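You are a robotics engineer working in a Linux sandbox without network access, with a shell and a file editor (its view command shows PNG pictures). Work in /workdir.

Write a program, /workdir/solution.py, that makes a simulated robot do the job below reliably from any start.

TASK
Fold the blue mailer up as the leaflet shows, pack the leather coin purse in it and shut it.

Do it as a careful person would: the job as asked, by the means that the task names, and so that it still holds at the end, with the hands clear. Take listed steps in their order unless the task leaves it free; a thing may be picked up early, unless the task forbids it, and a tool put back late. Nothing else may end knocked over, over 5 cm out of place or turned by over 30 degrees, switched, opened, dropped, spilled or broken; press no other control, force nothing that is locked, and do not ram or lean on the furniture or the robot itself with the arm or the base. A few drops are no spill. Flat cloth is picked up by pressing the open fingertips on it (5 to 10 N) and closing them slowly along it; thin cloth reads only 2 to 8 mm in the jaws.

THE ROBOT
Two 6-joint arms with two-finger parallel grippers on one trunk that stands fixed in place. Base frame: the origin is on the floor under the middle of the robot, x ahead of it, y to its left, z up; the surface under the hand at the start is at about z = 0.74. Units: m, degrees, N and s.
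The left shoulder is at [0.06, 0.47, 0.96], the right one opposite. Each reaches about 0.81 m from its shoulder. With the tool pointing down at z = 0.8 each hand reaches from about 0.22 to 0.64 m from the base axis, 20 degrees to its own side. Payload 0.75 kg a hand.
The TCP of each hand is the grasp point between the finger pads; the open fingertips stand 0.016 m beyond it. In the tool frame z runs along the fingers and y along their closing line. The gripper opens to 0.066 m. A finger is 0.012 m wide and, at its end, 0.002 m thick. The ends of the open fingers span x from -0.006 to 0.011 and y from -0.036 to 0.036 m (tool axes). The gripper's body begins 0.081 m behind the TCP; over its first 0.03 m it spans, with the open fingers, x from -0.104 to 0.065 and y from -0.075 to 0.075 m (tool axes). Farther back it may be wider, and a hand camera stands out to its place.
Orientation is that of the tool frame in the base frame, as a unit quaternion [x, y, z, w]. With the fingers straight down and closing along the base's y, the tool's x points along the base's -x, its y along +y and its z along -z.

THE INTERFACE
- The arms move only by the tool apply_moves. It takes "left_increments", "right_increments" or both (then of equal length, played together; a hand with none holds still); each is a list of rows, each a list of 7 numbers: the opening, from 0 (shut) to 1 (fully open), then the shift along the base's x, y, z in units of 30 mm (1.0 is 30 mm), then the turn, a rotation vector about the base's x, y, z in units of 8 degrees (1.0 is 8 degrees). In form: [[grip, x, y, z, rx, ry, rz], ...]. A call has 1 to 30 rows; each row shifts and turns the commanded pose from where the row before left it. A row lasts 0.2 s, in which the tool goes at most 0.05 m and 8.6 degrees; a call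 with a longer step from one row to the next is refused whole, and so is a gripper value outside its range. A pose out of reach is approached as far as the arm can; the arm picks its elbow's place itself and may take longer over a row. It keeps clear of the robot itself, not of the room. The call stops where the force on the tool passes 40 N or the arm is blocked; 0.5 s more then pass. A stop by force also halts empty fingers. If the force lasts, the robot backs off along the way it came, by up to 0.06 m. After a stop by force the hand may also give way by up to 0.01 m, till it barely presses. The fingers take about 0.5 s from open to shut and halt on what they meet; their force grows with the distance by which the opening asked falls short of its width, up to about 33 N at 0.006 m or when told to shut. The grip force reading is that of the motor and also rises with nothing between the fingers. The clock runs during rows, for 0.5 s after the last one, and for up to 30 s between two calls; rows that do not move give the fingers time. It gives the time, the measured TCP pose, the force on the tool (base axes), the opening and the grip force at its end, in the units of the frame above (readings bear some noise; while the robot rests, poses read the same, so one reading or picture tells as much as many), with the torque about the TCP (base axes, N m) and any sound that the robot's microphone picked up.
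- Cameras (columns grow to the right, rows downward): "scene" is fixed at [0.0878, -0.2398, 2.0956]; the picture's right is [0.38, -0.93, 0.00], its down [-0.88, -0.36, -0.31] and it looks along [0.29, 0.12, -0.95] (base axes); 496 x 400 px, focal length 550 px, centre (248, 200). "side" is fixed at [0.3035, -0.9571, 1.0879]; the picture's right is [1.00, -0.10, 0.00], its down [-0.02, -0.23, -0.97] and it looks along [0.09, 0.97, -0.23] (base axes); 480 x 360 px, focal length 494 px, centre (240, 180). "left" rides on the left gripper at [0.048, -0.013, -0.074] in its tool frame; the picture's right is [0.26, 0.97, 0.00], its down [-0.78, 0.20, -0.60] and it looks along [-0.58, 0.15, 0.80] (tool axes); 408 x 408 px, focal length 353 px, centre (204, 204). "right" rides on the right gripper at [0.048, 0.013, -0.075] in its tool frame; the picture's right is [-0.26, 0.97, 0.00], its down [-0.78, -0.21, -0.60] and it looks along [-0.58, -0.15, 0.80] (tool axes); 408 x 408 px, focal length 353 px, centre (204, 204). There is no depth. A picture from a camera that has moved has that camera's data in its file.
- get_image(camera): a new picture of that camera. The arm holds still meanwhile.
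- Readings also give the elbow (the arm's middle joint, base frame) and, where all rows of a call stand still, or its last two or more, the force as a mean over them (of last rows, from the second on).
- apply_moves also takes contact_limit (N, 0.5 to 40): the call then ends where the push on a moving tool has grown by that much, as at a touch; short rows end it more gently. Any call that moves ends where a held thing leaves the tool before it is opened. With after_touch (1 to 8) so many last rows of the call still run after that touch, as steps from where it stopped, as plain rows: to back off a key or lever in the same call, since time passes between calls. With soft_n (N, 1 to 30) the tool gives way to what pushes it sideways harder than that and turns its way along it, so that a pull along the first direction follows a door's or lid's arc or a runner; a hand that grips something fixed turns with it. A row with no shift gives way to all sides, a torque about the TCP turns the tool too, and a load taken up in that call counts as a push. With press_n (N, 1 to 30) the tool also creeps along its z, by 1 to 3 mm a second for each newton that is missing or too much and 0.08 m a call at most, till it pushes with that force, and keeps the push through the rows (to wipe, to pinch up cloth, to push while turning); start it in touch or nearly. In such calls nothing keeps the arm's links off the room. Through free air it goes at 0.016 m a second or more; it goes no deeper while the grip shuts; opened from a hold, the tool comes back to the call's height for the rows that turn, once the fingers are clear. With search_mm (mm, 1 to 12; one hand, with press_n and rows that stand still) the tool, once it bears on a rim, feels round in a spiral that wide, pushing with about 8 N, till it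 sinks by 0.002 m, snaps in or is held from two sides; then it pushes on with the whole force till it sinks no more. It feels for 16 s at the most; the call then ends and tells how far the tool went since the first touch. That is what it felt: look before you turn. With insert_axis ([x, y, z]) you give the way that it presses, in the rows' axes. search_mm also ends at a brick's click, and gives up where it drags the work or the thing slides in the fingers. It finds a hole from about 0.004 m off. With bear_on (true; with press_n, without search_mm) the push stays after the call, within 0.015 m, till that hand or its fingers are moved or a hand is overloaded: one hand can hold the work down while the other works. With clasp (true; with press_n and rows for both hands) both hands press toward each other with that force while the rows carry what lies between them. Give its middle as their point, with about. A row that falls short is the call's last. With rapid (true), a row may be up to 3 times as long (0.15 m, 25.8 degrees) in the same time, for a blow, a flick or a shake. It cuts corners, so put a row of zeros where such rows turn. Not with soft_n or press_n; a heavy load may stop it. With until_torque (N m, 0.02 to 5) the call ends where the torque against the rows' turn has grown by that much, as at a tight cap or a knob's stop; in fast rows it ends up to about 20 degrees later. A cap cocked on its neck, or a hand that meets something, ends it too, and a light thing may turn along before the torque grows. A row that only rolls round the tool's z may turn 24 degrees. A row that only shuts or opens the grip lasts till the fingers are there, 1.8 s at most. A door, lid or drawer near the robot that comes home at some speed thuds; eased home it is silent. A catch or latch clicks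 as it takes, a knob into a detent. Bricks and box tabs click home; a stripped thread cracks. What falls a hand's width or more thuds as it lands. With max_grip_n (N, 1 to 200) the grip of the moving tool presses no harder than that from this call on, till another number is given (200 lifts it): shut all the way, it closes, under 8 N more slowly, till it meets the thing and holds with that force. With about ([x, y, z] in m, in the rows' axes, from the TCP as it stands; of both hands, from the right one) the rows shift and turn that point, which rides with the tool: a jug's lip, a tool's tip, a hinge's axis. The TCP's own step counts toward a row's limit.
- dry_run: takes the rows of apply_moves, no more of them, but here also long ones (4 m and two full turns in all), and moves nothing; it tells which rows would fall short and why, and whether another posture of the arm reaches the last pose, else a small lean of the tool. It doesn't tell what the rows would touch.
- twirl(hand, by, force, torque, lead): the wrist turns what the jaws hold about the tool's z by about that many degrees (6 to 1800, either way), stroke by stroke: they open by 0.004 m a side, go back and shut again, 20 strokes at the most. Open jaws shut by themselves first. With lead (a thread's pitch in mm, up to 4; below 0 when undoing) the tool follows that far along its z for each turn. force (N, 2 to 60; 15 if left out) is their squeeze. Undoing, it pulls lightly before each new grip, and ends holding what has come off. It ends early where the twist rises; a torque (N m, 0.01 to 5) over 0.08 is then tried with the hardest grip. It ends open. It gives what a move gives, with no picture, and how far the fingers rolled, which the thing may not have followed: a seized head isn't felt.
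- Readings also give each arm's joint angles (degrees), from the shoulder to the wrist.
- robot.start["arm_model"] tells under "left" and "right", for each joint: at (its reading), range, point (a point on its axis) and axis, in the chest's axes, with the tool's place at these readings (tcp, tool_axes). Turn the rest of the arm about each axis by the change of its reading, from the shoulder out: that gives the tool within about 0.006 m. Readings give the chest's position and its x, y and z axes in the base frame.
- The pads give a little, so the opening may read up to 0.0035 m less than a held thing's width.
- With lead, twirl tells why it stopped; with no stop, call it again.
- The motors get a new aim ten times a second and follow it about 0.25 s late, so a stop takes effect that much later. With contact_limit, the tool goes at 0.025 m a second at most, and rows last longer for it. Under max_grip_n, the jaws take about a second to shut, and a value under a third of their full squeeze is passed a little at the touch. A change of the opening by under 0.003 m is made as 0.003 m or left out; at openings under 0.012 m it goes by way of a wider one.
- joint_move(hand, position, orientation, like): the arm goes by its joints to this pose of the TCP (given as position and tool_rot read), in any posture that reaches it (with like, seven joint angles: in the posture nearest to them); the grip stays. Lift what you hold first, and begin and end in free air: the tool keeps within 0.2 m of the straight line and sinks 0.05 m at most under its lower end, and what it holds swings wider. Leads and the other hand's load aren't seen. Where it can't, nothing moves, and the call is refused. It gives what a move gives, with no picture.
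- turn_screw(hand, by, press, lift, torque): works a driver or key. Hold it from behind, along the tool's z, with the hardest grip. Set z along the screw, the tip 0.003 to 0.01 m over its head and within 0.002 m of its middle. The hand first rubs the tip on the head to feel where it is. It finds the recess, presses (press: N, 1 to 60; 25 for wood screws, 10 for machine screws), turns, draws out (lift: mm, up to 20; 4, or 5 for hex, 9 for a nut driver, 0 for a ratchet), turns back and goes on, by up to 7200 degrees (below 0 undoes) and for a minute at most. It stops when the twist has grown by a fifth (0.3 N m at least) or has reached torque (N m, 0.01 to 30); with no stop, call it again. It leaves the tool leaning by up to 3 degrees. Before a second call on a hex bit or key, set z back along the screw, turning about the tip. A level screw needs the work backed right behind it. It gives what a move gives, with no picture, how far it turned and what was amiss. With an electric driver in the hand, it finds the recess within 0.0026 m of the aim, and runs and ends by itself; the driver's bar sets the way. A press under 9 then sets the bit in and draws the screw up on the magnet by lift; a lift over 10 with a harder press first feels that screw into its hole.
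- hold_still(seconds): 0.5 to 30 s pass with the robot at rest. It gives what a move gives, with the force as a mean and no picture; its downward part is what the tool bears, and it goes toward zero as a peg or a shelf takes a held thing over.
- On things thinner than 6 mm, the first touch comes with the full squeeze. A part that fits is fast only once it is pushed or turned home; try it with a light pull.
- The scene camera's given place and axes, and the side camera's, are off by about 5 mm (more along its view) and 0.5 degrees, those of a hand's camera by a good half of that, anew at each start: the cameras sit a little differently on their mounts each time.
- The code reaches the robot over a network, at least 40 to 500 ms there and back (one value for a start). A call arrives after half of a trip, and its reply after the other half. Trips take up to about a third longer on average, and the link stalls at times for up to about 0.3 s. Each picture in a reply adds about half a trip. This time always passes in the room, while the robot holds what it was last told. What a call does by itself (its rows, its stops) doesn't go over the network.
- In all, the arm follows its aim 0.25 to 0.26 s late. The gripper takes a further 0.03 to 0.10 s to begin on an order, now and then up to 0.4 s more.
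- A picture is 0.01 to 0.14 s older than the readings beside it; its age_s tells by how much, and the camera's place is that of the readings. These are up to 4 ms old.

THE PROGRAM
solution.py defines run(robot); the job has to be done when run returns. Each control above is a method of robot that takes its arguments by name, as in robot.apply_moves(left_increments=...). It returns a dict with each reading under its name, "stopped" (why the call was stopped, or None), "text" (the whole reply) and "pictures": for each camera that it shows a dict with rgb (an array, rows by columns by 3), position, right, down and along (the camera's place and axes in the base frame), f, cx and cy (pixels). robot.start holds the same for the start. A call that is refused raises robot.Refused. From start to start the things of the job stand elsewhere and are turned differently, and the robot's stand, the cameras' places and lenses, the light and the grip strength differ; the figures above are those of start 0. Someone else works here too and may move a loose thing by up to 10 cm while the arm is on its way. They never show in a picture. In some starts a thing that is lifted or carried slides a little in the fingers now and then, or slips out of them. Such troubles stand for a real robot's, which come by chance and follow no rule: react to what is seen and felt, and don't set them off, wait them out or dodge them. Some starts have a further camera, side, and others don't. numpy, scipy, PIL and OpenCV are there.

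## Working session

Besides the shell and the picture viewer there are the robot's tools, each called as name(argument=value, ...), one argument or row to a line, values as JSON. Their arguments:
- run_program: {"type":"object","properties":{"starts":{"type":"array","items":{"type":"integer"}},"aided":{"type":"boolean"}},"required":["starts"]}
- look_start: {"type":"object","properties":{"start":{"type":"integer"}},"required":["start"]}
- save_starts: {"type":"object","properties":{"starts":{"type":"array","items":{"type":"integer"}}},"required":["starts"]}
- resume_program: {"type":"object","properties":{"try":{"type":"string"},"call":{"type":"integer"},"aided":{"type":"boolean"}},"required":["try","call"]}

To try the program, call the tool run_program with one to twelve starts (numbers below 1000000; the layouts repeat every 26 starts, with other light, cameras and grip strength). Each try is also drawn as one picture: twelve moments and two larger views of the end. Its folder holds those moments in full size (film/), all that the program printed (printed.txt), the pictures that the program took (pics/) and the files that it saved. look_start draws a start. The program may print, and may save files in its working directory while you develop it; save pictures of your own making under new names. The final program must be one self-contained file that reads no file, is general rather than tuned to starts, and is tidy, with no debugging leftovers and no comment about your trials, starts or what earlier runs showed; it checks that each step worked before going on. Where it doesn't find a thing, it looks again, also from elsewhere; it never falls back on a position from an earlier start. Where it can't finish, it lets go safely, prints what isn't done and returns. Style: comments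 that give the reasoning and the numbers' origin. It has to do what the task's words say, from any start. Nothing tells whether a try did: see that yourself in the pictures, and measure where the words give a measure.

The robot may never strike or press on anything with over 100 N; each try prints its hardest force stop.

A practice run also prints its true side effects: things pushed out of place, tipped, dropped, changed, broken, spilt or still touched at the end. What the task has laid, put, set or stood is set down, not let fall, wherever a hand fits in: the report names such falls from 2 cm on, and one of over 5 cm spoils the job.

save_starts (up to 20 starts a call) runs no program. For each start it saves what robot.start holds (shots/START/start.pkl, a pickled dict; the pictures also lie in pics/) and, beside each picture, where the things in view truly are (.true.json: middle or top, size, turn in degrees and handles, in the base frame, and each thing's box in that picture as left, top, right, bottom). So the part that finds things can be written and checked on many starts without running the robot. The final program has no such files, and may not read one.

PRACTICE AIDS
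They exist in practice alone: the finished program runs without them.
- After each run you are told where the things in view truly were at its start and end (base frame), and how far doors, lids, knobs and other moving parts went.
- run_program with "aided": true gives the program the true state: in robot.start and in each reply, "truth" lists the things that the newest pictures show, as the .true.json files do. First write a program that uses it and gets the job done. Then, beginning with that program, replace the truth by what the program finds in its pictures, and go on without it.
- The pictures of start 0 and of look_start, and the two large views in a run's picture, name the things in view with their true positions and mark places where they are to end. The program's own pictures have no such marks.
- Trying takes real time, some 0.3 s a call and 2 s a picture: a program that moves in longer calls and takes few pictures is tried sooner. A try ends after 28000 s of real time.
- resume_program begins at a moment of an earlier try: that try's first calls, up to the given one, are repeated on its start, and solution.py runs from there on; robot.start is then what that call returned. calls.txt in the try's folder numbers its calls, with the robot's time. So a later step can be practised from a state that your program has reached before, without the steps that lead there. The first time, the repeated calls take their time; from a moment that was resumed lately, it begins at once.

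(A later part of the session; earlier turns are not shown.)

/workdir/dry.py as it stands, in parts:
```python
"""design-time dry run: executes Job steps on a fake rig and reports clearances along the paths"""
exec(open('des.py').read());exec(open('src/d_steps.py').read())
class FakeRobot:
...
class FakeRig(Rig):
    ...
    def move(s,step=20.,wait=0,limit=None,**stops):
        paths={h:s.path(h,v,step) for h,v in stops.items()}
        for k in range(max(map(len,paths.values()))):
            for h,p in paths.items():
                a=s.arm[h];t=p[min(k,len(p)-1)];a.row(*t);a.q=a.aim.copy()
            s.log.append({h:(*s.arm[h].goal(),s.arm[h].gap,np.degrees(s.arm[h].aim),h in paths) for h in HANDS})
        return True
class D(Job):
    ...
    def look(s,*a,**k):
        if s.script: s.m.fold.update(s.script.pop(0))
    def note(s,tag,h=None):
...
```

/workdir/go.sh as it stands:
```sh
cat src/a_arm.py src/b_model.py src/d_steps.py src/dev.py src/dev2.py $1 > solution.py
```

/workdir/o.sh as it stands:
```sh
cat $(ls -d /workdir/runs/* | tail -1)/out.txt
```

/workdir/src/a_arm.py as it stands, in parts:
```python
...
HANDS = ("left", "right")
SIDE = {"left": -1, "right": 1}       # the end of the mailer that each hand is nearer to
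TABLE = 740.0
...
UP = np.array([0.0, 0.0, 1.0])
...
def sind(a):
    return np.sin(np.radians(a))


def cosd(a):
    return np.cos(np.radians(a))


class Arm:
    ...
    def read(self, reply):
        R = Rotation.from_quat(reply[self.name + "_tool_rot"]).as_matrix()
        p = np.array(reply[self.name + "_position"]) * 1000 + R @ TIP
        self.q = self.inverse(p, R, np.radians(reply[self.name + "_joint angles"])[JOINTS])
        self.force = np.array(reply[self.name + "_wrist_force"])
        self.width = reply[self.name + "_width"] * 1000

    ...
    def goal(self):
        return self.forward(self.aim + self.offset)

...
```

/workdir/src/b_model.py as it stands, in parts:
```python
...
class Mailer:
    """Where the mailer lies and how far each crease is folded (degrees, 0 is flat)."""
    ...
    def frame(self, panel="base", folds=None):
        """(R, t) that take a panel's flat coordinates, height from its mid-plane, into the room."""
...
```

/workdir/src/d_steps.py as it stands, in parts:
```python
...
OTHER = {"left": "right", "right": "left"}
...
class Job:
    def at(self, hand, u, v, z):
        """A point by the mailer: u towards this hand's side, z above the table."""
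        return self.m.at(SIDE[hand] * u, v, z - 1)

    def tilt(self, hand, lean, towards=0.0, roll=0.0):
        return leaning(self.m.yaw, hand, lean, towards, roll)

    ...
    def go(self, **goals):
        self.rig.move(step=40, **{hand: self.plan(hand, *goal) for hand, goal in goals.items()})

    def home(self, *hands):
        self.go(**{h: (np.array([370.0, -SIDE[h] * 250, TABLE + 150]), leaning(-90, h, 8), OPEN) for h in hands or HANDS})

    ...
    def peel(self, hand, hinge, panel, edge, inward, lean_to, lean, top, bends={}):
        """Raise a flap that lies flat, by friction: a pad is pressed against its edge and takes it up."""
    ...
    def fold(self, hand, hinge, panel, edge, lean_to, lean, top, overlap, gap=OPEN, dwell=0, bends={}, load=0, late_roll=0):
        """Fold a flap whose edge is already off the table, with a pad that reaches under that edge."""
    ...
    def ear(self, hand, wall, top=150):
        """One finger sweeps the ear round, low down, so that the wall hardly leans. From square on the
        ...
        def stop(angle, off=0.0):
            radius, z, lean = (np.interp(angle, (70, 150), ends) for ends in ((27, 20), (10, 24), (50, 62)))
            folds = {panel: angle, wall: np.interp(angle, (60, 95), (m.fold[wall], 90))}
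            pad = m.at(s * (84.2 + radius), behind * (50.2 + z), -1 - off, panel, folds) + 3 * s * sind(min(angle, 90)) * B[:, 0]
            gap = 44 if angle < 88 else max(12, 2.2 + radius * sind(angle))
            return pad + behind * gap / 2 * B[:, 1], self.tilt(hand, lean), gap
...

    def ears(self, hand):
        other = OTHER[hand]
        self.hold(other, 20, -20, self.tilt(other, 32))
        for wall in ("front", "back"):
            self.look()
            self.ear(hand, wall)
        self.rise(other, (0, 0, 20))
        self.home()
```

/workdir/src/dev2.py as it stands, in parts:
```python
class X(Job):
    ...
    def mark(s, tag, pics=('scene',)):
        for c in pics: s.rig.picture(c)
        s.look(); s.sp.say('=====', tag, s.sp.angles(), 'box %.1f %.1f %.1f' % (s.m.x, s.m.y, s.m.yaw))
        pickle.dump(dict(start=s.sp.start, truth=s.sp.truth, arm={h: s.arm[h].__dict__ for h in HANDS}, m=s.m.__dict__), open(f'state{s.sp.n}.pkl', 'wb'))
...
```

```bash
cd /workdir && python3 - <<'E'
s=open('src/d_steps.py').read()
s=s[:s.index("    def ears(self, hand):")]+'''    def on_front(self, hand, gap=0, back=0.0):
        R = self.tilt(hand, 42)
        return self.at(hand, 40, -51.2, 18) - back * R[:, 2], R, gap

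    def pinch_front(self, hand, force=12):
        """Hold the box by its front wall and press it to the table."""
        self.go(**{hand: self.on_front(hand, 36, 55)})
        self.rig.move(wait=1, **{hand: [self.on_front(hand, 36)]})
        self.rig.move(wait=4, **{hand: [self.on_front(hand)]})
        self.rig.move(**{hand: [(*self.on_front(hand), -force * UP)]})
        self.note("pinched", hand)

    def release_front(self, hand):
        p, R = self.arm[hand].goal()
        self.rig.move(wait=3, **{hand: [(p, R, 0, np.zeros(3)), (p, R, 36)]})
        self.rig.move(**{hand: [(p - 55 * R[:, 2],)]})

    def ears(self, hand):
        other = OTHER[hand]
        self.pinch_front(other)
        for wall in ("front", "back"):
            self.look()
            self.ear(hand, wall)
        self.release_front(other)
        self.home()
'''
s=s.replace("wall: np.interp(angle, (60, 95), (m.fold[wall], 90))}","wall: np.interp(angle, (60, 95), (m.fold[wall], min(90, m.fold[wall] + 5)))}")
open('src/d_steps.py','w').write(s)
E
cat > t1.py <<'E'
exec(open('dry.py').read())
j=D(Mailer(395,0,-90));j.m.fold.update(back=79,front=84);j.script=[{'front':90},{'left front ear':90}]
j.bent={'swept':[{'left front ear':80,'front':90},{'left back ear':80,'back':85}],'squeezed':[{'left front ear':150,'front':90},{'left back ear':150,'back':85}]}
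j.ears('left');j.m.fold['left back ear']=90;j.note('end');j.script=[{},{'right front ear':90}];j.bent={}
j.ears('right')
E
time python3 t1.py
```

```text
pinched   hh164 | r q4 15..83 q5 28..55 q6 -119..-67 w414
       r f+/front:-4 f+/right front ear:-2 f+/base:10 cam/right front ear:11
swept     hh89 | l q4 15..113 q5 39..56 q6 -157..-68 w383
       l f+/left front ear:-0 f+/left outer:6 f+/base:10
       r f-/front:-1 f-/right front ear:3 f+/base:10 cam/right front ear:11
squeezed  hh89 | l q4 104..113 q5 41..51 q6 -156..-148 w381
       l f-/front:0 f-/left front ear:1 cam/left inner:6 cam/table:10
       r f-/front:-1 f-/right front ear:3 f+/base:10 cam/right front ear:11
rest      hh89 | l q4 100..111 q5 41..48 q6 -154..-148 w381
       r f-/front:-1 f-/right front ear:3 f+/base:10 cam/right front ear:11
swept     hh91 | l q4 72..96 q5 43..48 q6 -145..-121 w483
       l f-/left back ear:-0 d405/left wing:8 f-/left outer:8
       r f-/front:-1 f-/right front ear:3 f+/base:10 cam/right front ear:11
squeezed  hh91 | l q4 85..95 q5 44..51 q6 -139..-130 w455
       l f+/back:0 f+/left back ear:0 f+/left wing:0 f+/lid:4 cam/left inner:6
       r f-/front:-1 f-/right front ear:3 f+/base:10 cam/right front ear:11
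rest      hh91 | l q4 81..93 q5 44..49 q6 -137..-130 w453
       r f-/front:-1 f-/right front ear:3 f+/base:10 cam/right front ear:11
end       hh129 | l q4 8..74 q5 48..57 q6 -124..-62 w428 | r q4 8..83 q5 28..57 q6 -119..-62 w414
pinched   hh164 | l q4 15..83 q5 28..55 q6 -119..-67 w414
       l f+/left front ear:-2 f+/front:-1 f+/base:10
swept     hh89 | r q4 15..113 q5 39..56 q6 -157..-68 w383
       l f+/left front ear:-2 f+/front:-1 f+/base:10
       r f-/right outer:5 f-/base:10
squeezed  hh89 | r q4 104..113 q5 41..51 q6 -156..-148 w381
       l f+/left front ear:-2 f+/front:-1 f+/base:10
       r f+/front:0 f+/right front ear:1 cam/right inner:6 cam/table:10
rest      hh89 | r q4 100..111 q5 41..48 q6 -154..-148 w381
       l f+/left front ear:-2 f+/front:-1 f+/base:10
swept     hh91 | r q4 72..96 q5 43..48 q6 -145..-121 w483
       l f+/left front ear:-2 f+/front:-1 f+/base:10
       r f+/right outer:8 d405/right wing:9 f-/right wing:11
squeezed  hh91 | r q4 85..95 q5 44..51 q6 -139..-130 w455
       l f+/left front ear:-2 f+/front:-1 f+/base:10
       r f-/right back ear:-5 f-/back:-4 f-/right wing:-2 f-/lid:3 cam/right inner:6
rest      hh91 | r q4 81..93 q5 44..49 q6 -137..-130 w453
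       l f+/left front ear:-2 f+/front:-1 f+/base:10
real	0m2.836s
user	0m2.846s
sys	0m0.084s
```

```bash
cd /workdir && sed -i 's/return self.at(hand, 40, -51.2, 18)/return self.at(hand, 32, -51.2, 20)/' src/d_steps.py && python3 t1.py | grep -A1 pinched && cat > e21.py <<'E'
RESUME=('039_start20',125)
def steps(j):
    j.ears('left');j.mark('ears left',('scene','side'))
    j.ears('right');j.mark('ears right',('scene','side'))
E
sh go.sh e21.py
```

```text
pinched   hh156 | r q4 15..82 q5 28..55 q6 -116..-67 w419
       r f+/front:-4 f+/right front ear:5 cam/right front ear:8 f+/base:11
--
pinched   hh156 | l q4 15..82 q5 28..55 q6 -116..-67 w419
       l f+/front:-1 f+/left front ear:5 f+/base:11
```

resume_program(
  try="039_start20",
  call=125,
  aided=true,
)

```text
start 20: the program ran to its end; ended at 423 s after 42 calls; force stops 0; side effects: none; picture: runs/040_start20/film.png
truly, at the start (base frame, m): blue mailer middle [0.383, 0.064, 0.741], turned -94.0 degrees; leather coin purse middle [0.456, -0.198, 0.752], turned 50.0 degrees; blue mailer inside top [0.387, 0.063, 0.742], turned -94.0 degrees; blue mailer left outer wall middle [0.391, 0.174, 0.741], turned to -0.0 degrees (shut 90.0, open 0.0); blue mailer left wall top middle [0.393, 0.201, 0.741], turned to -0.0 degrees (shut 90.0, open 0.0); blue mailer left inner wall middle [0.395, 0.226, 0.741], turned to 0.0 degrees (shut 90.0, open 0.0); blue mailer left front ear middle [0.318, 0.175, 0.741], turned to -0.0 degrees (shut 90.0, open 0.0); blue mailer left back ear middle [0.464, 0.164, 0.741], turned to 0.0 degrees (shut 90.0, open 0.0); blue mailer front wall middle [0.309, 0.069, 0.741], turned to 0.0 degrees (shut 90.0, open 0.0); blue mailer back wall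 middle [0.458, 0.058, 0.741], turned to -0.0 degrees (shut 90.0, open 0.0); blue mailer left lid wing middle [0.54, 0.146, 0.741], turned to 0.0 degrees (shut 90.0, open 0.0); blue mailer lid middle [0.531, 0.052, 0.741], turned to -0.0 degrees (shut 90.0, open 0.0); blue mailer right outer wall middle [0.375, -0.047, 0.741], turned to -0.0 degrees (shut 90.0, open 0.0); blue mailer right front ear middle [0.302, -0.037, 0.741], turned to -0.0 degrees (shut 90.0, open 0.0); blue mailer right back ear middle [0.448, -0.048, 0.741], turned to 0.0 degrees (shut 90.0, open 0.0); blue mailer right inner wall middle [0.371, -0.099, 0.741], turned to 0.0 degrees (shut 90.0, open 0.0)
truly, at the end (base frame, m): blue mailer middle [0.39, -0.002, 0.741], turned -91.0 degrees; leather coin purse middle [0.499, -0.337, 0.752], turned 91.0 degrees; blue mailer inside top [0.394, -0.002, 0.742], turned -91.0 degrees; blue mailer right inner wall middle [0.386, -0.166, 0.742], turned to 0.2 degrees (shut 90.0, open 0.0); blue mailer right lid wing middle [0.45, -0.098, 0.84], turned to 0.0 degrees (shut 90.0, open 0.0); blue mailer left inner wall middle [0.393, 0.161, 0.741], turned to 0.2 degrees (shut 90.0, open 0.0); blue mailer left lid wing middle [0.454, 0.091, 0.84], turned to 0.0 degrees (shut 90.0, open 0.0); blue mailer right wall top middle [0.386, -0.14, 0.741], turned to 0.6 degrees (shut 90.0, open 0.0); blue mailer left wall top middle [0.393, 0.135, 0.741], turned to -0.1 degrees (shut 90.0, open 0.0); blue mailer right back ear middle [0.422, -0.098, 0.765], turned to 59.5 degrees (shut 90.0, open 0.0); blue mailer right outer wall middle [0.387, -0.113, 0.741], turned to 0.1 degrees (shut 90.0, open 0.0); blue mailer left outer wall middle [0.392, 0.109, 0.741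], turned to 0.2 degrees (shut 90.0, open 0.0); blue mailer right front ear middle [0.356, -0.085, 0.765], turned to 90.4 degrees (shut 90.0, open 0.0); blue mailer left front ear middle [0.36, 0.081, 0.765], turned to 93.5 degrees (shut 90.0, open 0.0); blue mailer left back ear middle [0.423, 0.081, 0.766], turned to 90.8 degrees (shut 90.0, open 0.0); blue mailer tuck flap middle [0.46, -0.004, 0.908], turned to 0.2 degrees (shut 90.0, open 0.0)
truly, parts that move: blue mailer left outer wall turns from 90 (shut) to 0 (open) degrees: -0 at the start, -0 to 0.7 on the way, 0.2 at the end; blue mailer left wall top turns from 90 (shut) to 0 (open) degrees: -0 at the start, -0.2 to -0 on the way, -0.1 at the end; blue mailer left inner wall turns from 90 (shut) to 0 (open) degrees: 0 at the start, 0 to 0.2 on the way, 0.2 at the end; blue mailer left front ear turns from 90 (shut) to 0 (open) degrees: -0 at the start, -6.9 to 157.4 on the way, 93.5 at the end; blue mailer left back ear turns from 90 (shut) to 0 (open) degrees: 0 at the start, -9.1 to 152.6 on the way, 90.8 at the end; blue mailer front wall turns from 90 (shut) to 0 (open) degrees: 0 at the start, 0 to 141.6 on the way, 84.7 at the end; blue mailer back wall turns from 90 (shut) to 0 (open) degrees: -0 at the start, -0 to 92.2 on the way, 83.7 at the end; blue mailer left lid wing turns from 90 (shut) to 0 (open) degrees: 0 at the start, 0 to 3.7 on the way, 0 at the end
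```

```bash
cd /workdir && sh o.sh
```

```text
129 pinched r at [ 31.5 -50.7  17.4] err [-0.5  0.5 -2.6] F [ 5. -3. 13.] w2 back=78 front=90 | 386 -4 -91.7 
131 swept l at [-93.4 -48.2   9.4] err [-0.3 -0.5 -2.3] F [-7. -7.  7.] w44 back=78 front=90 LFE=84 | 386 -4 -91.7 
132 squeezed l at [-71.3 -44.5  21.7] err [-0.9  2.  -2.3] F [0. 2. 3.] w12 back=78 front=90 LFE=152 | 387 -5 -92.5 
133 squeezed l at [-71.3 -44.5  21.7] err [-0.9  2.  -2.3] F [0. 2. 3.] w12 back=78 front=89 LFE=157 | 387 -5 -92.4 
135 rest  back=78 front=89 LFE=94 | 387 -5 -92.4 
137 swept l at [-94.9  46.1  10.5] err [-1.8 -3.6 -5. ] F [-5. -7.  5.] w44 back=87 front=89 LBE=81 LFE=94 | 387 -4 -92.3 
138 squeezed l at [-71.6  49.7  21.8] err [-1.3  0.4 -3.4] F [ -5. -11.   7.] w12 back=84 front=89 LBE=151 LFE=94 | 387 -4 -92.3 
139 squeezed l at [-71.6  49.7  21.8] err [-1.3  0.4 -3.4] F [ -5. -11.   7.] w12 back=81 front=89 LBE=153 LFE=94 | 387 -4 -92.2 
141 rest  back=84 front=89 LBE=91 LFE=94 | 387 -4 -92.1 
146 ===== ears left back=83? front=85? LBE=91 LFE=94 box 387.0 -4.0 -92.1
150 pinched l at [-30.7 -51.9  18.3] err [ 1.3 -0.7 -1.7] F [ 1.  0. 11.] w2 back=83 front=89 LBE=91 LFE=94 | 387 -5 -92.6 
152 swept r at [ 93.1 -48.1  10.3] err [ 0.1 -0.4 -1.5] F [ 5. -5.  6.] w44 back=83 front=89 LBE=91 LFE=94 RFE=76 | 387 -5 -92.7 
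153 squeezed r at [ 71.2 -45.9  21.8] err [ 0.8  0.6 -2.2] F [-1.  2.  4.] w10 back=82 front=89 LBE=91 LFE=94 RFE=155 | 387 -4 -92.2 
154 squeezed r at [ 71.2 -45.9  21.8] err [ 0.8  0.6 -2.2] F [-1.  2.  4.] w10 back=82 front=89 LBE=91 LFE=94 RFE=153 | 387 -4 -92.3 
156 rest  back=82 front=89 LBE=91 LFE=94 RFE=90 | 387 -4 -92.3 
158 swept r at [94.2 47.2 14.2] err [ 1.2 -1.4  0.5] F [-0.  2.  4.] w44 back=88 front=89 LBE=91 LFE=94 RBE=79 RFE=90 | 387 -4 -92.4 
159 squeezed r at [79.  52.9 21.2] err [ 8.6  5.4 -3.3] F [11. -7.  7.] w12 back=92 front=89 LBE=91 LFE=94 RBE=100 RFE=90 | 391 -1 -89.8 
160 squeezed r at [79.  52.9 21.2] err [ 8.6  5.4 -3.3] F [11. -7.  7.] w12 back=90 front=89 LBE=91 LFE=94 RBE=101 RFE=90 | 391 -0 -89.5 
162 rest  back=84 front=89 LBE=91 LFE=94 RBE=60 RFE=90 | 390 -1 -90.6 
167 ===== ears right back=84? front=84? LBE=91 LFE=94 RBE=60 RFE=90 box 389.8 -2.1 -91.3
```

```bash
cd /workdir && python3 - <<'E'
s=open('src/d_steps.py').read()
s=s.replace("gap = 44 if angle < 88 else max(12, 2.2 + radius * sind(angle))","gap = 44 if angle < 88 else max(12, 2.2 + radius * sind(angle) + np.interp(angle, (112, 135), (8, 0)))")
s+='''
    def side(self, hand):
        """Raise a side wall, roll its inner wall over the ears and pinch the tab into its slot."""
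        rig, s = self.rig, SIDE[hand]
        outer, top, inner = (f"{hand} {name}" for name in ("outer", "top", "inner"))
        self.pinch_front(OTHER[hand])
        for attempt in range(4):
            self.look()
            edge = self.m.at(s * 185.5, -18, -1, inner)
            self.note("edge %.0f" % (edge[2] - TABLE))
            if edge[2] > TABLE + 7:
                break
            self.peel(hand, outer, inner, (s * 185.5, -18), (-s, 0), (0, 1), 0, 22, {top: 22, inner: 22})
        u0, z0 = s * (edge - self.m.at(0, 0, 0)) @ self.m.frame()[0][:, 0], edge[2] - TABLE
        def stop(finger, u, z, lean, gap):
            """The outer (1) or inner (-1) fingertip at (u, z)."""
            half = finger * gap / 2
            return self.at(hand, u - half * cosd(lean), -18, z + half * sind(lean)), self.tilt(hand, lean, 0, -90), gap
        low = max(1, z0 - 14)
        self.go(**{hand: stop(1, u0 + 10, z0 + 14, 20, 50)})
        rig.move(step=5, **{hand: [stop(1, u0 + 0.7 - 0.36 * (z0 - low), low, 20, 50)]})
        self.note("under", hand)
        for part in ([(174, 14), (162, 31), (145, 46)], [(122, 58), (95, 63)], [(76, 62), (66, 57), (63, 51)]):
            rig.move(step=8, **{hand: [stop(1, u, z, 20, 50) for u, z in part if z > low + 5]})
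            self.note("up", hand)
        rig.move(**{hand: [stop(1, 64, 51, 20, gap) for gap in range(44, 13, -6)] + [stop(-1, 53, 57, 0, 14)]})
        self.note("handed", hand)
        rig.move(**{hand: [stop(-1, 53, 57, 0, gap) for gap in range(20, 51, 6)]})
        self.note("opened", hand)
        for part in (((52, 48, 48), (53, 39, 42), (56, 32, 36)), ((61, 26, 28), (67, 21, 22), (73, 19, 16))):
            rig.move(step=5, **{hand: [stop(-1, u, z, 0, gap) for u, z, gap in part]})
            self.note("down", hand)
        rig.move(wait=6, **{hand: [stop(0, 84, 18, 0, 0)]})
        self.note("pinched", hand)
        rig.move(wait=3, **{hand: [stop(0, 84, 18, 0, 30)]})
        rig.move(**{hand: [stop(0, 84, 80, 0, 30)]})
        self.note("rest")
        self.release_front(OTHER[hand])
        self.home()
'''
open('src/d_steps.py','w').write(s)
E
cat > t1.py <<'E'
exec(open('dry.py').read())
j=D(Mailer(395,0,-90));j.m.fold.update(back=83,front=90);j.m.fold.update({f'{h} {w} ear':90 for h in HANDS for w in('front','back')});j.script=[{},{'left top':6,'left inner':6,'left outer':3}]
f=lambda a,b:{'left outer':a,'left top':b/2,'left inner':b/2}
j.bent={'peeled':[f(20,40)],'up':[f(25,45),f(80,30),f(90,90)],'handed':[f(90,80)],'opened':[f(90,80)],'down':[f(90,125),f(90,165)],'pinched':[{},f(90,180)]}
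j.side('left')
E
python3 t1.py
```

```text
pinched   hh156 | r q4 15..82 q5 28..55 q6 -116..-67 w419
       r f-/front:-1 f+/right front ear:5 f+/base:11
engaged   hh70 | l q4 5..8 q5 40..57 q6 -140..-65 w434
       l f-/left inner:-2 f+/left outer:1
       r f-/front:-1 f+/right front ear:5 f+/base:11
peeled    hh52 | l q4 4..5 q5 41..52 q6 -140..-135 w458
       l f-/left inner:2
       r f-/front:-1 f+/right front ear:5 f+/base:11
edge 15   hh60 | l q4 4..5 q5 45..49 q6 -139..-137 w450
       r f-/front:-1 f+/right front ear:5 f+/base:11
under     hh80 | l q4 10..32 q5 30..45 q6 -169..-145 w426
       l f-/left inner:1 f+/left top:10
       r f-/front:-1 f+/right front ear:5 f+/base:11
up        hh69 | l q4 25..31 q5 31..37 q6 -168..-157 w424
       l f-/left inner:2
       r f-/front:-1 f+/right front ear:5 f+/base:11
up        hh39 | l q4 21..24 q5 38..42 q6 -156..-148 w459
       l f-/left inner:2 f-/left top:8
       r f-/front:-1 f+/right front ear:5 f+/base:11
up        hh11 | l q4 19..20 q5 42..43 q6 -147..-144 w482
       l f-/left inner:-1 f-/left top:10
       r f-/front:-1 f+/right front ear:5 f+/base:11
handed    hh1 | l q4 -0..21 q5 41..64 q6 -147..-127 w520
       l f+/left inner:-1
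       r f-/front:-1 f+/right front ear:5 f+/base:11
opened    hh4 | l q4 -0..-0 q5 62..64 q6 -129..-127 w517
       l f+/left inner:-1
       r f-/front:-1 f+/right front ear:5 f+/base:11
down      hh12 | l q4 -0..-0 q5 59..61 q6 -128..-128 w508
       l f+/left inner:-1 f-/left outer:4 f-/left top:5 f-/left front ear:7
       r f-/front:-1 f+/right front ear:5 f+/base:11
down      hh15 | l q4 -0..-0 q5 57..59 q6 -129..-128 w507
       l f+/left inner:1 f-/left outer:1 f-/left top:3 f-/left front ear:4
       r f-/front:-1 f+/right front ear:5 f+/base:11
pinched   hh25 | l q4 -0..-0 q5 56..56 q6 -129..-129 w499
       l f-/left outer:-3 f+/left inner:-3 f-/left top:-2 f-/left front ear:-1
       r f-/front:-1 f+/right front ear:5 f+/base:11
rest      hh19 | l q4 -0..-0 q5 56..64 q6 -129..-129 w503
       r f-/front:-1 f+/right front ear:5 f+/base:11
```

```bash
cd /workdir && python3 - <<'E'
s=open('src/d_steps.py').read()
s=s.replace("R = self.tilt(hand, 42)\n        return self.at(hand, 32, -51.2, 20)","R = self.tilt(hand, 46)\n        return self.at(hand, 31, -51.2, 29)")
s=s.replace("[stop(-1, 53, 57, 0, 14)]","[stop(-1, 55, 58, 4, 14)]").replace("[stop(-1, 53, 57, 0, gap) for","[stop(-1, 55, 58, 4, gap) for")
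open('src/d_steps.py','w').write(s)
E
python3 t1.py | grep -v '^       l' | head -24; cat > e21.py <<'E'
RESUME=('040_start20',167)
def steps(j):
    j.side('left');j.mark('side left',('scene','side'))
E
sh go.sh e21.py
```

```text
pinched   hh167 | r q4 15..90 q5 30..55 q6 -125..-67 w413
       r f+/front:-1 f+/right front ear:8
engaged   hh76 | l q4 5..8 q5 40..57 q6 -140..-65 w434
       r f+/front:-1 f+/right front ear:8
peeled    hh57 | l q4 4..5 q5 41..52 q6 -140..-135 w458
       r f+/front:-1 f+/right front ear:8
edge 15   hh65 | l q4 4..5 q5 45..49 q6 -139..-137 w450
       r f+/front:-1 f+/right front ear:8
under     hh90 | l q4 10..32 q5 30..45 q6 -169..-145 w426
       r f+/front:-1 f+/right front ear:8
up        hh81 | l q4 25..31 q5 31..37 q6 -168..-157 w424
       r f+/front:-1 f+/right front ear:8
up        hh41 | l q4 21..24 q5 38..42 q6 -156..-148 w459
       r f+/front:-1 f+/right front ear:8
up        hh19 | l q4 19..20 q5 42..43 q6 -147..-144 w482
       r f+/front:-1 f+/right front ear:8
handed    hh17 | l q4 3..21 q5 41..59 q6 -147..-130 w507
       r f+/front:-1 f+/right front ear:8
opened    hh19 | l q4 3..3 q5 57..59 q6 -131..-130 w505
       r f+/front:-1 f+/right front ear:8
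down      hh21 | l q4 -0..1 q5 59..61 q6 -130..-128 w508
       r f+/front:-1 f+/right front ear:8
down      hh25 | l q4 -0..-0 q5 57..59 q6 -129..-128 w507
       r f+/front:-1 f+/right front ear:8
```

resume_program(
  try="040_start20",
  call=167,
  aided=true,
)

```text
start 20: the program ran to its end; ended at 479 s after 28 calls; force stops 0; side effects: none; picture: runs/041_start20/film.png
truly, at the start (base frame, m): blue mailer middle [0.383, 0.064, 0.741], turned -94.0 degrees; leather coin purse middle [0.456, -0.198, 0.752], turned 50.0 degrees; blue mailer inside top [0.387, 0.063, 0.742], turned -94.0 degrees; blue mailer left outer wall middle [0.391, 0.174, 0.741], turned to -0.0 degrees (shut 90.0, open 0.0); blue mailer left wall top middle [0.393, 0.201, 0.741], turned to -0.0 degrees (shut 90.0, open 0.0); blue mailer left inner wall middle [0.395, 0.226, 0.741], turned to 0.0 degrees (shut 90.0, open 0.0); blue mailer left front ear middle [0.318, 0.175, 0.741], turned to -0.0 degrees (shut 90.0, open 0.0); blue mailer left back ear middle [0.464, 0.164, 0.741], turned to 0.0 degrees (shut 90.0, open 0.0); blue mailer front wall middle [0.309, 0.069, 0.741], turned to 0.0 degrees (shut 90.0, open 0.0); blue mailer back wall middle [0.458, 0.058, 0.741], turned to -0.0 degrees (shut 90.0, open 0.0); blue mailer left lid wing middle [0.54, 0.146, 0.741], turned to 0.0 degrees (shut 90.0, open 0.0); blue mailer lid middle [0.531, 0.052, 0.741], turned to -0.0 degrees (shut 90.0, open 0.0); blue mailer right outer wall middle [0.375, -0.047, 0.741], turned to -0.0 degrees (shut 90.0, open 0.0); blue mailer right front ear middle [0.302, -0.037, 0.741], turned to -0.0 degrees (shut 90.0, open 0.0); blue mailer right back ear middle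 [0.448, -0.048, 0.741], turned to 0.0 degrees (shut 90.0, open 0.0); blue mailer right inner wall middle [0.371, -0.099, 0.741], turned to 0.0 degrees (shut 90.0, open 0.0)
truly, at the end (base frame, m): blue mailer middle [0.394, -0.006, 0.741], turned -93.0 degrees; leather coin purse middle [0.499, -0.337, 0.752], turned 91.0 degrees; blue mailer inside top [0.398, -0.006, 0.742], turned -93.0 degrees; blue mailer left inner wall middle [0.399, 0.101, 0.805], turned to 3.6 degrees (shut 90.0, open 0.0); blue mailer right lid wing middle [0.451, -0.103, 0.84], turned to 0.0 degrees (shut 90.0, open 0.0); blue mailer right inner wall middle [0.385, -0.169, 0.742], turned to 0.2 degrees (shut 90.0, open 0.0); blue mailer left wall top middle [0.4, 0.11, 0.781], turned to 56.6 degrees (shut 90.0, open 0.0); blue mailer left lid wing middle [0.461, 0.085, 0.84], turned to 0.0 degrees (shut 90.0, open 0.0); blue mailer right wall top middle [0.386, -0.143, 0.741], turned to 0.6 degrees (shut 90.0, open 0.0); blue mailer right back ear middle [0.423, -0.103, 0.765], turned to 59.4 degrees (shut 90.0, open 0.0); blue mailer left outer wall middle [0.399, 0.096, 0.76], turned to 50.7 degrees (shut 90.0, open 0.0); blue mailer right outer wall middle [0.388, -0.117, 0.741], turned to 0.0 degrees (shut 90.0, open 0.0); blue mailer right front ear middle [0.358, -0.088, 0.765], turned to 90.3 degrees (shut 90.0, open 0.0); blue mailer left front ear middle [0.367, 0.081, 0.765], turned to 88.1 degrees (shut 90.0, open 0.0); blue mailer left back ear middle [0.43, 0.078, 0.766], turned to 87.6 degrees (shut 90.0, open 0.0); blue mailer tuck flap middle [0.463, -0.01, 0.908], turned to 0.2 degrees (shut 90.0, open 0.0)
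truly, parts that move: blue mailer left outer wall turns from 90 (shut) to 0 (open) degrees: -0 at the start, -0 to 91.5 on the way, 50.7 at the end; blue mailer left wall top turns from 90 (shut) to 0 (open) degrees: -0 at the start, -0.2 to 101.1 on the way, 56.6 at the end; blue mailer left inner wall turns from 90 (shut) to 0 (open) degrees: 0 at the start, -3.7 to 14.4 on the way, 3.6 at the end; blue mailer left front ear turns from 90 (shut) to 0 (open) degrees: -0 at the start, -0.8 to 157.4 on the way, 88.1 at the end; blue mailer left back ear turns from 90 (shut) to 0 (open) degrees: 0 at the start, -0.9 to 152.6 on the way, 87.6 at the end; blue mailer front wall turns from 90 (shut) to 0 (open) degrees: 0 at the start, 0 to 89.6 on the way, 84.6 at the end; blue mailer back wall turns from 90 (shut) to 0 (open) degrees: -0 at the start, -0 to 92.2 on the way, 84 at the end; blue mailer left lid wing turns from 90 (shut) to 0 (open) degrees: 0 at the start, 0 to 0 on the way, 0 at the end
```

```bash
cd /workdir && sh o.sh
```

```text
171 pinched r at [ 29.5 -49.7  28.2] err [-1.5  1.5 -0.8] F [-1.  2. 13.] w2 back=83 front=89 LBE=91 LFE=94 RBE=59 RFE=90 | 390 -2 -91.1 
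171 edge 0  back=83 front=89 LBE=91 LFE=94 RBE=59 RFE=90 | 390 -2 -91.1 
175 engaged l at [-153.9  -24.5    3.5] err [-2.9 -1.5  0.1] F [-15.  -7.  16.] w66 back=83 front=89 LBE=91 LFE=94 RBE=59 RFE=90 | 390 -2 -91.1 
176 peeled l at [-119.1  -26.3   62.3] err [ 1.3 -3.3 -3.9] F [-11. -10.   1.] w66 back=83 front=89 LBE=91 LFE=94 LT=8 RBE=59 RFE=90 | 391 -2 -91.5 
178 edge 8  back=83 front=89 LBE=91 LFE=94 LT=8 RBE=59 RFE=90 | 391 -2 -91.5 
180 under l at [-159.9  -19.4   10. ] err [-0.1 -1.4  0.5] F [-9. -8.  9.] w50 back=83 front=89 LBE=91 LFE=94 LT=8 RBE=59 RFE=90 | 391 -2 -91.5 
181 up l at [-124.5  -17.3   54.4] err [-3.   0.7 -0.2] F [-3. -2. -7.] w50 back=83 front=89 LBE=91 LFE=94 LI=14 LO=22 LT=28 RBE=59 RFE=90 | 391 -2 -91.5 
182 up l at [-73.3 -17.9  71. ] err [-1.8  0.1 -0.6] F [-11. -10.   2.] w50 back=83 front=89 LBE=91 LFE=94 LI=6 LO=77 LT=17 RBE=59 RFE=90 | 391 -2 -91.5 
183 up l at [-40.  -14.8  60. ] err [-0.5  3.2  0.5] F [-12.  -9.   5.] w50 back=82 front=89 LBE=95 LFE=106 LI=11 LO=91 LT=81 RBE=59 RFE=90 | 391 -3 -91.5 
184 handed l at [-61.5 -17.5  56.9] err [ 0.5  0.5 -0.6] F [-14. -10.   2.] w14 back=83 front=89 LBE=91 LFE=94 LI=12 LO=75 LT=84 RBE=59 RFE=90 | 391 -2 -91.5 
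185 opened l at [-77.  -16.7  60. ] err [3.  1.3 3.7] F [13. 10. -2.] w50 back=83 front=89 LBE=91 LFE=94 LI=10 LO=74 LT=81 RBE=59 RFE=90 | 391 -3 -91.5 
186 down l at [-66.4 -16.   50. ] err [ 7.6  2.  18. ] F [ 7.  4. 24.] w37 back=86 front=89 LBE=122 LFE=94 LO=83 LT=100 RBE=59 RFE=90 | 391 -3 -91.6 
187 down l at [-69.2 -14.8  49.7] err [11.8  3.2 30.7] F [ 4.  0. 21.] w17 back=90 front=88 LBE=149 LFE=101 LI=-4 LO=91 LT=97 RBE=59 RFE=90 | 391 -3 -91.7 
188 pinched l at [-74.9  -9.4  49.6] err [ 9.1  8.6 31.6] F [ 3.  3. 19.] w0 back=91 front=88 LBE=150 LFE=118 LI=-3 LO=92 LT=97 RBE=59 RFE=90 | 394 -6 -93.0 
190 rest  back=84 front=89 LBE=88 LFE=88 LI=5 LO=67 LT=67 RBE=59 RFE=90 | 394 -6 -93.1 
195 ===== side left back=84? front=86? LBE=88 LFE=88 LI=4 LO=51 LT=57 RBE=59 RFE=90 box 393.5 -5.9 -93.1
```

```bash
cd /workdir && ls runs/041_start20/film runs/041_start20/pics; tail -30 runs/041_start20/calls.txt | cut -c1-150
```

```text
runs/041_start20/film:
00_304s.png
01_321s.png
02_341s.png
03_360s.png
04_380s.png
05_400s.png
06_400s.png
07_423s.png
08_446s.png
09_470s.png
10_478s.png
11_479s.png

runs/041_start20/pics:
209_side.json
209_side.png
238_scene.json
238_scene.png
239_side.json
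239_side.png
166 423.0 s get_image
167 423.2 s get_image
168 426.5 s apply_moves
169 428.0 s apply_moves
170 429.8 s apply_moves
171 430.7 s apply_moves
172 436.1 s apply_moves
173 437.3 s apply_moves
174 438.8 s apply_moves
175 440.8 s apply_moves
176 444.9 s apply_moves
177 446.2 s apply_moves
178 447.2 s apply_moves
179 449.0 s apply_moves
180 450.7 s apply_moves
181 452.9 s apply_moves
182 455.2 s apply_moves
183 457.1 s apply_moves
184 459.6 s apply_moves
185 461.5 s apply_moves
186 463.3 s apply_moves
187 465.0 s apply_moves
188 467.1 s apply_moves
189 468.8 s apply_moves
190 470.2 s apply_moves
191 472.1 s apply_moves
192 473.3 s apply_moves
193 478.2 s apply_moves
194 478.4 s get_image
195 478.6 s get_image
```

View /workdir/runs/041_start20/film.png

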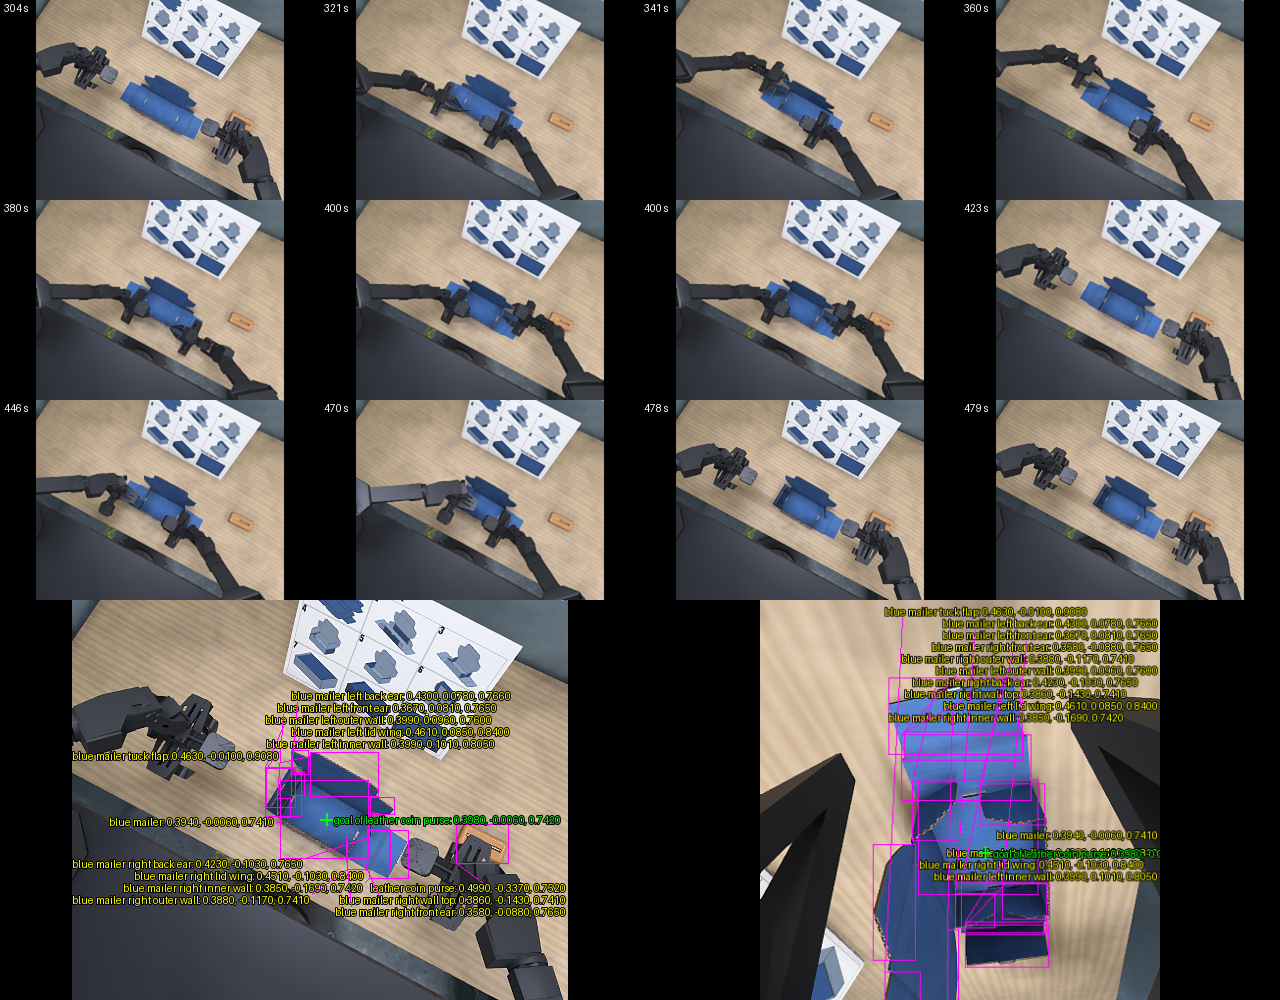

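```bash
cd /workdir && python3 - <<'E'
s=open('src/d_steps.py').read()
a=s.index("        for part in ([(174, 14)");b=s.index("        rig.move(wait=6, **{hand: [stop(0, 84, 18, 0, 0)]})")
s=s[:a]+'''        rig.move(step=8, wait=10, **{hand: [stop(1, u, z, 20, 50) for u, z in ((174, 14), (162, 31), (145, 46), (122, 58), (95, 63), (72, 62))
                                            if z > low + 5]})
        self.note("up", hand)
        rig.move(**{hand: [stop(1, 120, 70, 20, 50), stop(1, 145, 110, 15, 46), stop(-1, 150, 110, 15, 46), stop(-1, 150, 64, 18, 46)]})
        self.note("behind", hand)
        def straddle(u, z, outer_z):
            return stop(-1, u, z, np.degrees(np.arctan2(z - outer_z, 86.5 - u)), np.hypot(z - outer_z, 86.5 - u))
        rig.move(step=10, **{hand: [stop(-1, 100, 66, 24, 46), straddle(48, 61, 39)]})
        self.note("over", hand)
        for part in (((47, 50, 35),), ((49, 40, 30), (54, 30, 25)), ((61, 23, 21), (71, 18, 18))):
            rig.move(step=5, **{hand: [straddle(*p) for p in part]})
            self.note("down", hand)
'''+s[b:]
open('src/d_steps.py','w').write(s)
E
sed -i "s/^j.bent=.*/j.bent={'peeled':[f(20,40)],'up':[f(90,60)],'behind':[f(48,30)],'over':[f(90,70)],'down':[f(90,90),f(90,125),f(90,165)],'pinched':[{},f(90,180)]}/" t1.py; python3 t1.py | grep -v '^       r' | tail -22; sh go.sh e21.py
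```

```text
pinched   hh167 | r q4 15..90 q5 30..55 q6 -125..-67 w413
engaged   hh76 | l q4 5..8 q5 40..57 q6 -140..-65 w434
       l f-/left inner:-2 f+/left outer:1
peeled    hh57 | l q4 4..5 q5 41..52 q6 -140..-135 w458
       l f-/left inner:2
edge 15   hh65 | l q4 4..5 q5 45..49 q6 -139..-137 w450
under     hh90 | l q4 10..32 q5 30..45 q6 -169..-145 w426
       l f-/left inner:1 f+/left top:10
up        hh24 | l q4 19..31 q5 31..43 q6 -168..-144 w476
       l f-/left inner:0 f-/left top:12
behind    hh37 | l q4 14..24 q5 37..50 q6 -162..-145 w465
over      hh57 | l q4 26..42 q5 33..37 q6 -169..-162 w439
       l f+/left inner:-1 f-/left outer:0 f-/left front ear:1 f-/left top:4
down      hh46 | l q4 23..32 q5 35..38 q6 -159..-151 w459
       l f-/left outer:-1 f+/left inner:0 f-/left front ear:1 f-/left top:4
down      hh36 | l q4 8..19 q5 40..48 q6 -146..-135 w487
       l f-/left outer:-1 f+/left inner:-0 f-/left front ear:2 f-/left top:4
down      hh30 | l q4 -0..5 q5 50..57 q6 -133..-129 w504
       l f-/left outer:-1 f-/left top:1 f+/left inner:1 f-/left front ear:1
pinched   hh34 | l q4 -0..-0 q5 56..56 q6 -129..-129 w499
       l f-/left outer:-3 f+/left inner:-3 f-/left top:-2 f-/left front ear:-1
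rest      hh25 | l q4 -0..-0 q5 56..64 q6 -129..-129 w503
```

resume_program(
  try="040_start20",
  call=167,
  aided=true,
)

```text
start 20: the program ran to its end; ended at 481 s after 28 calls; force stops 0; side effects: pk mailer front is still touched; pk mailer left side is still touched; pk mailer left inner is still touched; picture: runs/042_start20/film.png
truly, at the start (base frame, m): blue mailer middle [0.383, 0.064, 0.741], turned -94.0 degrees; leather coin purse middle [0.456, -0.198, 0.752], turned 50.0 degrees; blue mailer inside top [0.387, 0.063, 0.742], turned -94.0 degrees; blue mailer left outer wall middle [0.391, 0.174, 0.741], turned to -0.0 degrees (shut 90.0, open 0.0); blue mailer left wall top middle [0.393, 0.201, 0.741], turned to -0.0 degrees (shut 90.0, open 0.0); blue mailer left inner wall middle [0.395, 0.226, 0.741], turned to 0.0 degrees (shut 90.0, open 0.0); blue mailer left front ear middle [0.318, 0.175, 0.741], turned to -0.0 degrees (shut 90.0, open 0.0); blue mailer left back ear middle [0.464, 0.164, 0.741], turned to 0.0 degrees (shut 90.0, open 0.0); blue mailer front wall middle [0.309, 0.069, 0.741], turned to 0.0 degrees (shut 90.0, open 0.0); blue mailer back wall middle [0.458, 0.058, 0.741], turned to -0.0 degrees (shut 90.0, open 0.0); blue mailer left lid wing middle [0.54, 0.146, 0.741], turned to 0.0 degrees (shut 90.0, open 0.0); blue mailer lid middle [0.531, 0.052, 0.741], turned to -0.0 degrees (shut 90.0, open 0.0); blue mailer right outer wall middle [0.375, -0.047, 0.741], turned to -0.0 degrees (shut 90.0, open 0.0); blue mailer right front ear middle [0.302, -0.037, 0.741], turned to -0.0 degrees (shut 90.0, open 0.0); blue mailer right back ear middle [0.448, -0.048, 0.741], turned to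 0.0 degrees (shut 90.0, open 0.0); blue mailer right inner wall middle [0.371, -0.099, 0.741], turned to 0.0 degrees (shut 90.0, open 0.0)
truly, at the end (base frame, m): blue mailer middle [0.391, -0.004, 0.741], turned -92.0 degrees; leather coin purse middle [0.499, -0.337, 0.752], turned 91.0 degrees; blue mailer inside top [0.395, -0.004, 0.742], turned -92.0 degrees; blue mailer left front ear middle [0.364, 0.08, 0.764], turned to 93.6 degrees (shut 90.0, open 0.0); blue mailer left wall top middle [0.394, 0.079, 0.789], turned to 88.2 degrees (shut 90.0, open 0.0); blue mailer left inner wall middle [0.394, 0.07, 0.767], turned to 74.1 degrees (shut 90.0, open 0.0); blue mailer left outer wall middle [0.394, 0.083, 0.765], turned to 90.6 degrees (shut 90.0, open 0.0); blue mailer front wall middle [0.339, -0.002, 0.765], turned to 89.1 degrees (shut 90.0, open 0.0); blue mailer right front ear middle [0.358, -0.087, 0.764], turned to 90.4 degrees (shut 90.0, open 0.0); blue mailer left back ear middle [0.426, 0.078, 0.766], turned to 92.3 degrees (shut 90.0, open 0.0); blue mailer right outer wall middle [0.386, -0.115, 0.741], turned to 0.3 degrees (shut 90.0, open 0.0); blue mailer left lid wing middle [0.457, 0.088, 0.84], turned to 0.0 degrees (shut 90.0, open 0.0); blue mailer right back ear middle [0.422, -0.101, 0.765], turned to 59.4 degrees (shut 90.0, open 0.0); blue mailer back wall middle [0.445, -0.006, 0.765], turned to 83.7 degrees (shut 90.0, open 0.0); blue mailer right wall top middle [0.385, -0.142, 0.742], turned to 0.6 degrees (shut 90.0, open 0.0); blue mailer lid middle [0.453, -0.006, 0.838], turned to -0.5 degrees (shut 90.0, open 0.0)
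truly, parts that move: blue mailer left outer wall turns from 90 (shut) to 0 (open) degrees: -0 at the start, -0 to 91.2 on the way, 90.6 at the end; blue mailer left wall top turns from 90 (shut) to 0 (open) degrees: -0 at the start, -0.1 to 88.2 on the way, 88.2 at the end; blue mailer left inner wall turns from 90 (shut) to 0 (open) degrees: 0 at the start, 0 to 74.1 on the way, 74.1 at the end; blue mailer left front ear turns from 90 (shut) to 0 (open) degrees: -0 at the start, -0 to 107.4 on the way, 93.6 at the end; blue mailer left back ear turns from 90 (shut) to 0 (open) degrees: 0 at the start, 0 to 96 on the way, 92.3 at the end; blue mailer front wall turns from 90 (shut) to 0 (open) degrees: 0 at the start, 0 to 89.5 on the way, 89.1 at the end; blue mailer back wall turns from 90 (shut) to 0 (open) degrees: -0 at the start, -0 to 83.7 on the way, 83.7 at the end; blue mailer left lid wing turns from 90 (shut) to 0 (open) degrees: 0 at the start, 0 to 0 on the way, 0 at the end
```

```bash
cd /workdir && sh o.sh
```

```text
171 pinched r at [ 29.6 -50.3  27.8] err [-1.4  0.9 -1.2] F [-3.  3. 12.] w2 back=82 front=89 LBE=91 LFE=94 RBE=59 RFE=90 | 390 -2 -91.3 
171 edge 0  back=82 front=89 LBE=91 LFE=94 RBE=59 RFE=90 | 390 -2 -91.3 
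175 engaged l at [-154.4  -23.     3.5] err [-3.3 -0.   0.3] F [-14.  -5.  16.] w66 back=82 front=89 LBE=91 LFE=94 RBE=59 RFE=90 | 390 -2 -91.2 
176 peeled l at [-119.1  -26.1   62.4] err [ 1.2 -3.1 -3.5] F [-9. -7.  2.] w66 back=82 front=89 LBE=91 LFE=94 LT=7 RBE=59 RFE=90 | 390 -2 -91.5 
178 edge 7  back=82 front=89 LBE=91 LFE=94 LT=7 RBE=59 RFE=90 | 390 -2 -91.5 
182 engaged l at [-152.1  -25.6    3.5] err [-1.4 -2.6 -2.3] F [-17. -10.   7.] w66 back=82 front=89 LBE=91 LFE=94 LT=7 RBE=59 RFE=90 | 390 -2 -91.5 
183 peeled l at [-118.2  -23.5   58.8] err [-3.9 -0.5 -5.8] F [-12. -10.   2.] w66 back=82 front=89 LBE=91 LFE=94 LI=16 LO=21 LT=32 RBE=59 RFE=90 | 391 -3 -91.9 
185 edge 24  back=82 front=89 LBE=91 LFE=94 LI=4 LO=6 LT=12 RBE=59 RFE=90 | 391 -3 -91.9 
187 under l at [-154.4  -18.    16.2] err [-0.3  0.  -2.5] F [-7. -8.  4.] w50 back=82 front=89 LBE=91 LFE=94 LI=4 LO=6 LT=12 RBE=59 RFE=90 | 390 -3 -91.9 
188 up l at [-52.  -15.8  68.1] err [-3.5  2.2 -2.4] F [-10.  -6.   3.] w50 back=82 front=89 LBE=96 LFE=107 LI=10 LO=91 LT=41 RBE=59 RFE=90 | 390 -3 -91.9 
189 behind l at [-171.8  -18.1   55. ] err [ 0.1 -0.1 -1.9] F [2. 4. 5.] w46 back=82 front=89 LBE=91 LFE=94 LI=4 LO=48 LT=20 RBE=59 RFE=90 | 390 -3 -91.8 
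190 over l at [-68.9 -16.9  49.1] err [-1.6  1.1 -0.9] F [-8. -7.  5.] w46 back=82 front=89 LBE=92 LFE=96 LI=13 LO=91 LT=63 RBE=59 RFE=90 | 390 -3 -91.8 
191 down l at [-68.2 -16.   43.2] err [-1.4  2.   0.7] F [-10. -10.   3.] w42 back=82 front=89 LBE=92 LFE=98 LI=14 LO=91 LT=77 RBE=59 RFE=90 | 390 -3 -91.8 
192 down l at [-71.7 -14.8  29.2] err [-1.4  3.2  1.7] F [-13.  -9.   6.] w33 back=83 front=89 LBE=92 LFE=98 LI=40 LO=91 LT=87 RBE=59 RFE=90 | 391 -3 -91.8 
193 TEXT ['stopped in row 4 (left hand): the held thing left the tool; the commanded pose is now the measured one']
193 FAILED the move was stopped: stopped in row 4 (left hand): the held thing left the tool; the commanded pose is now the measured one
```

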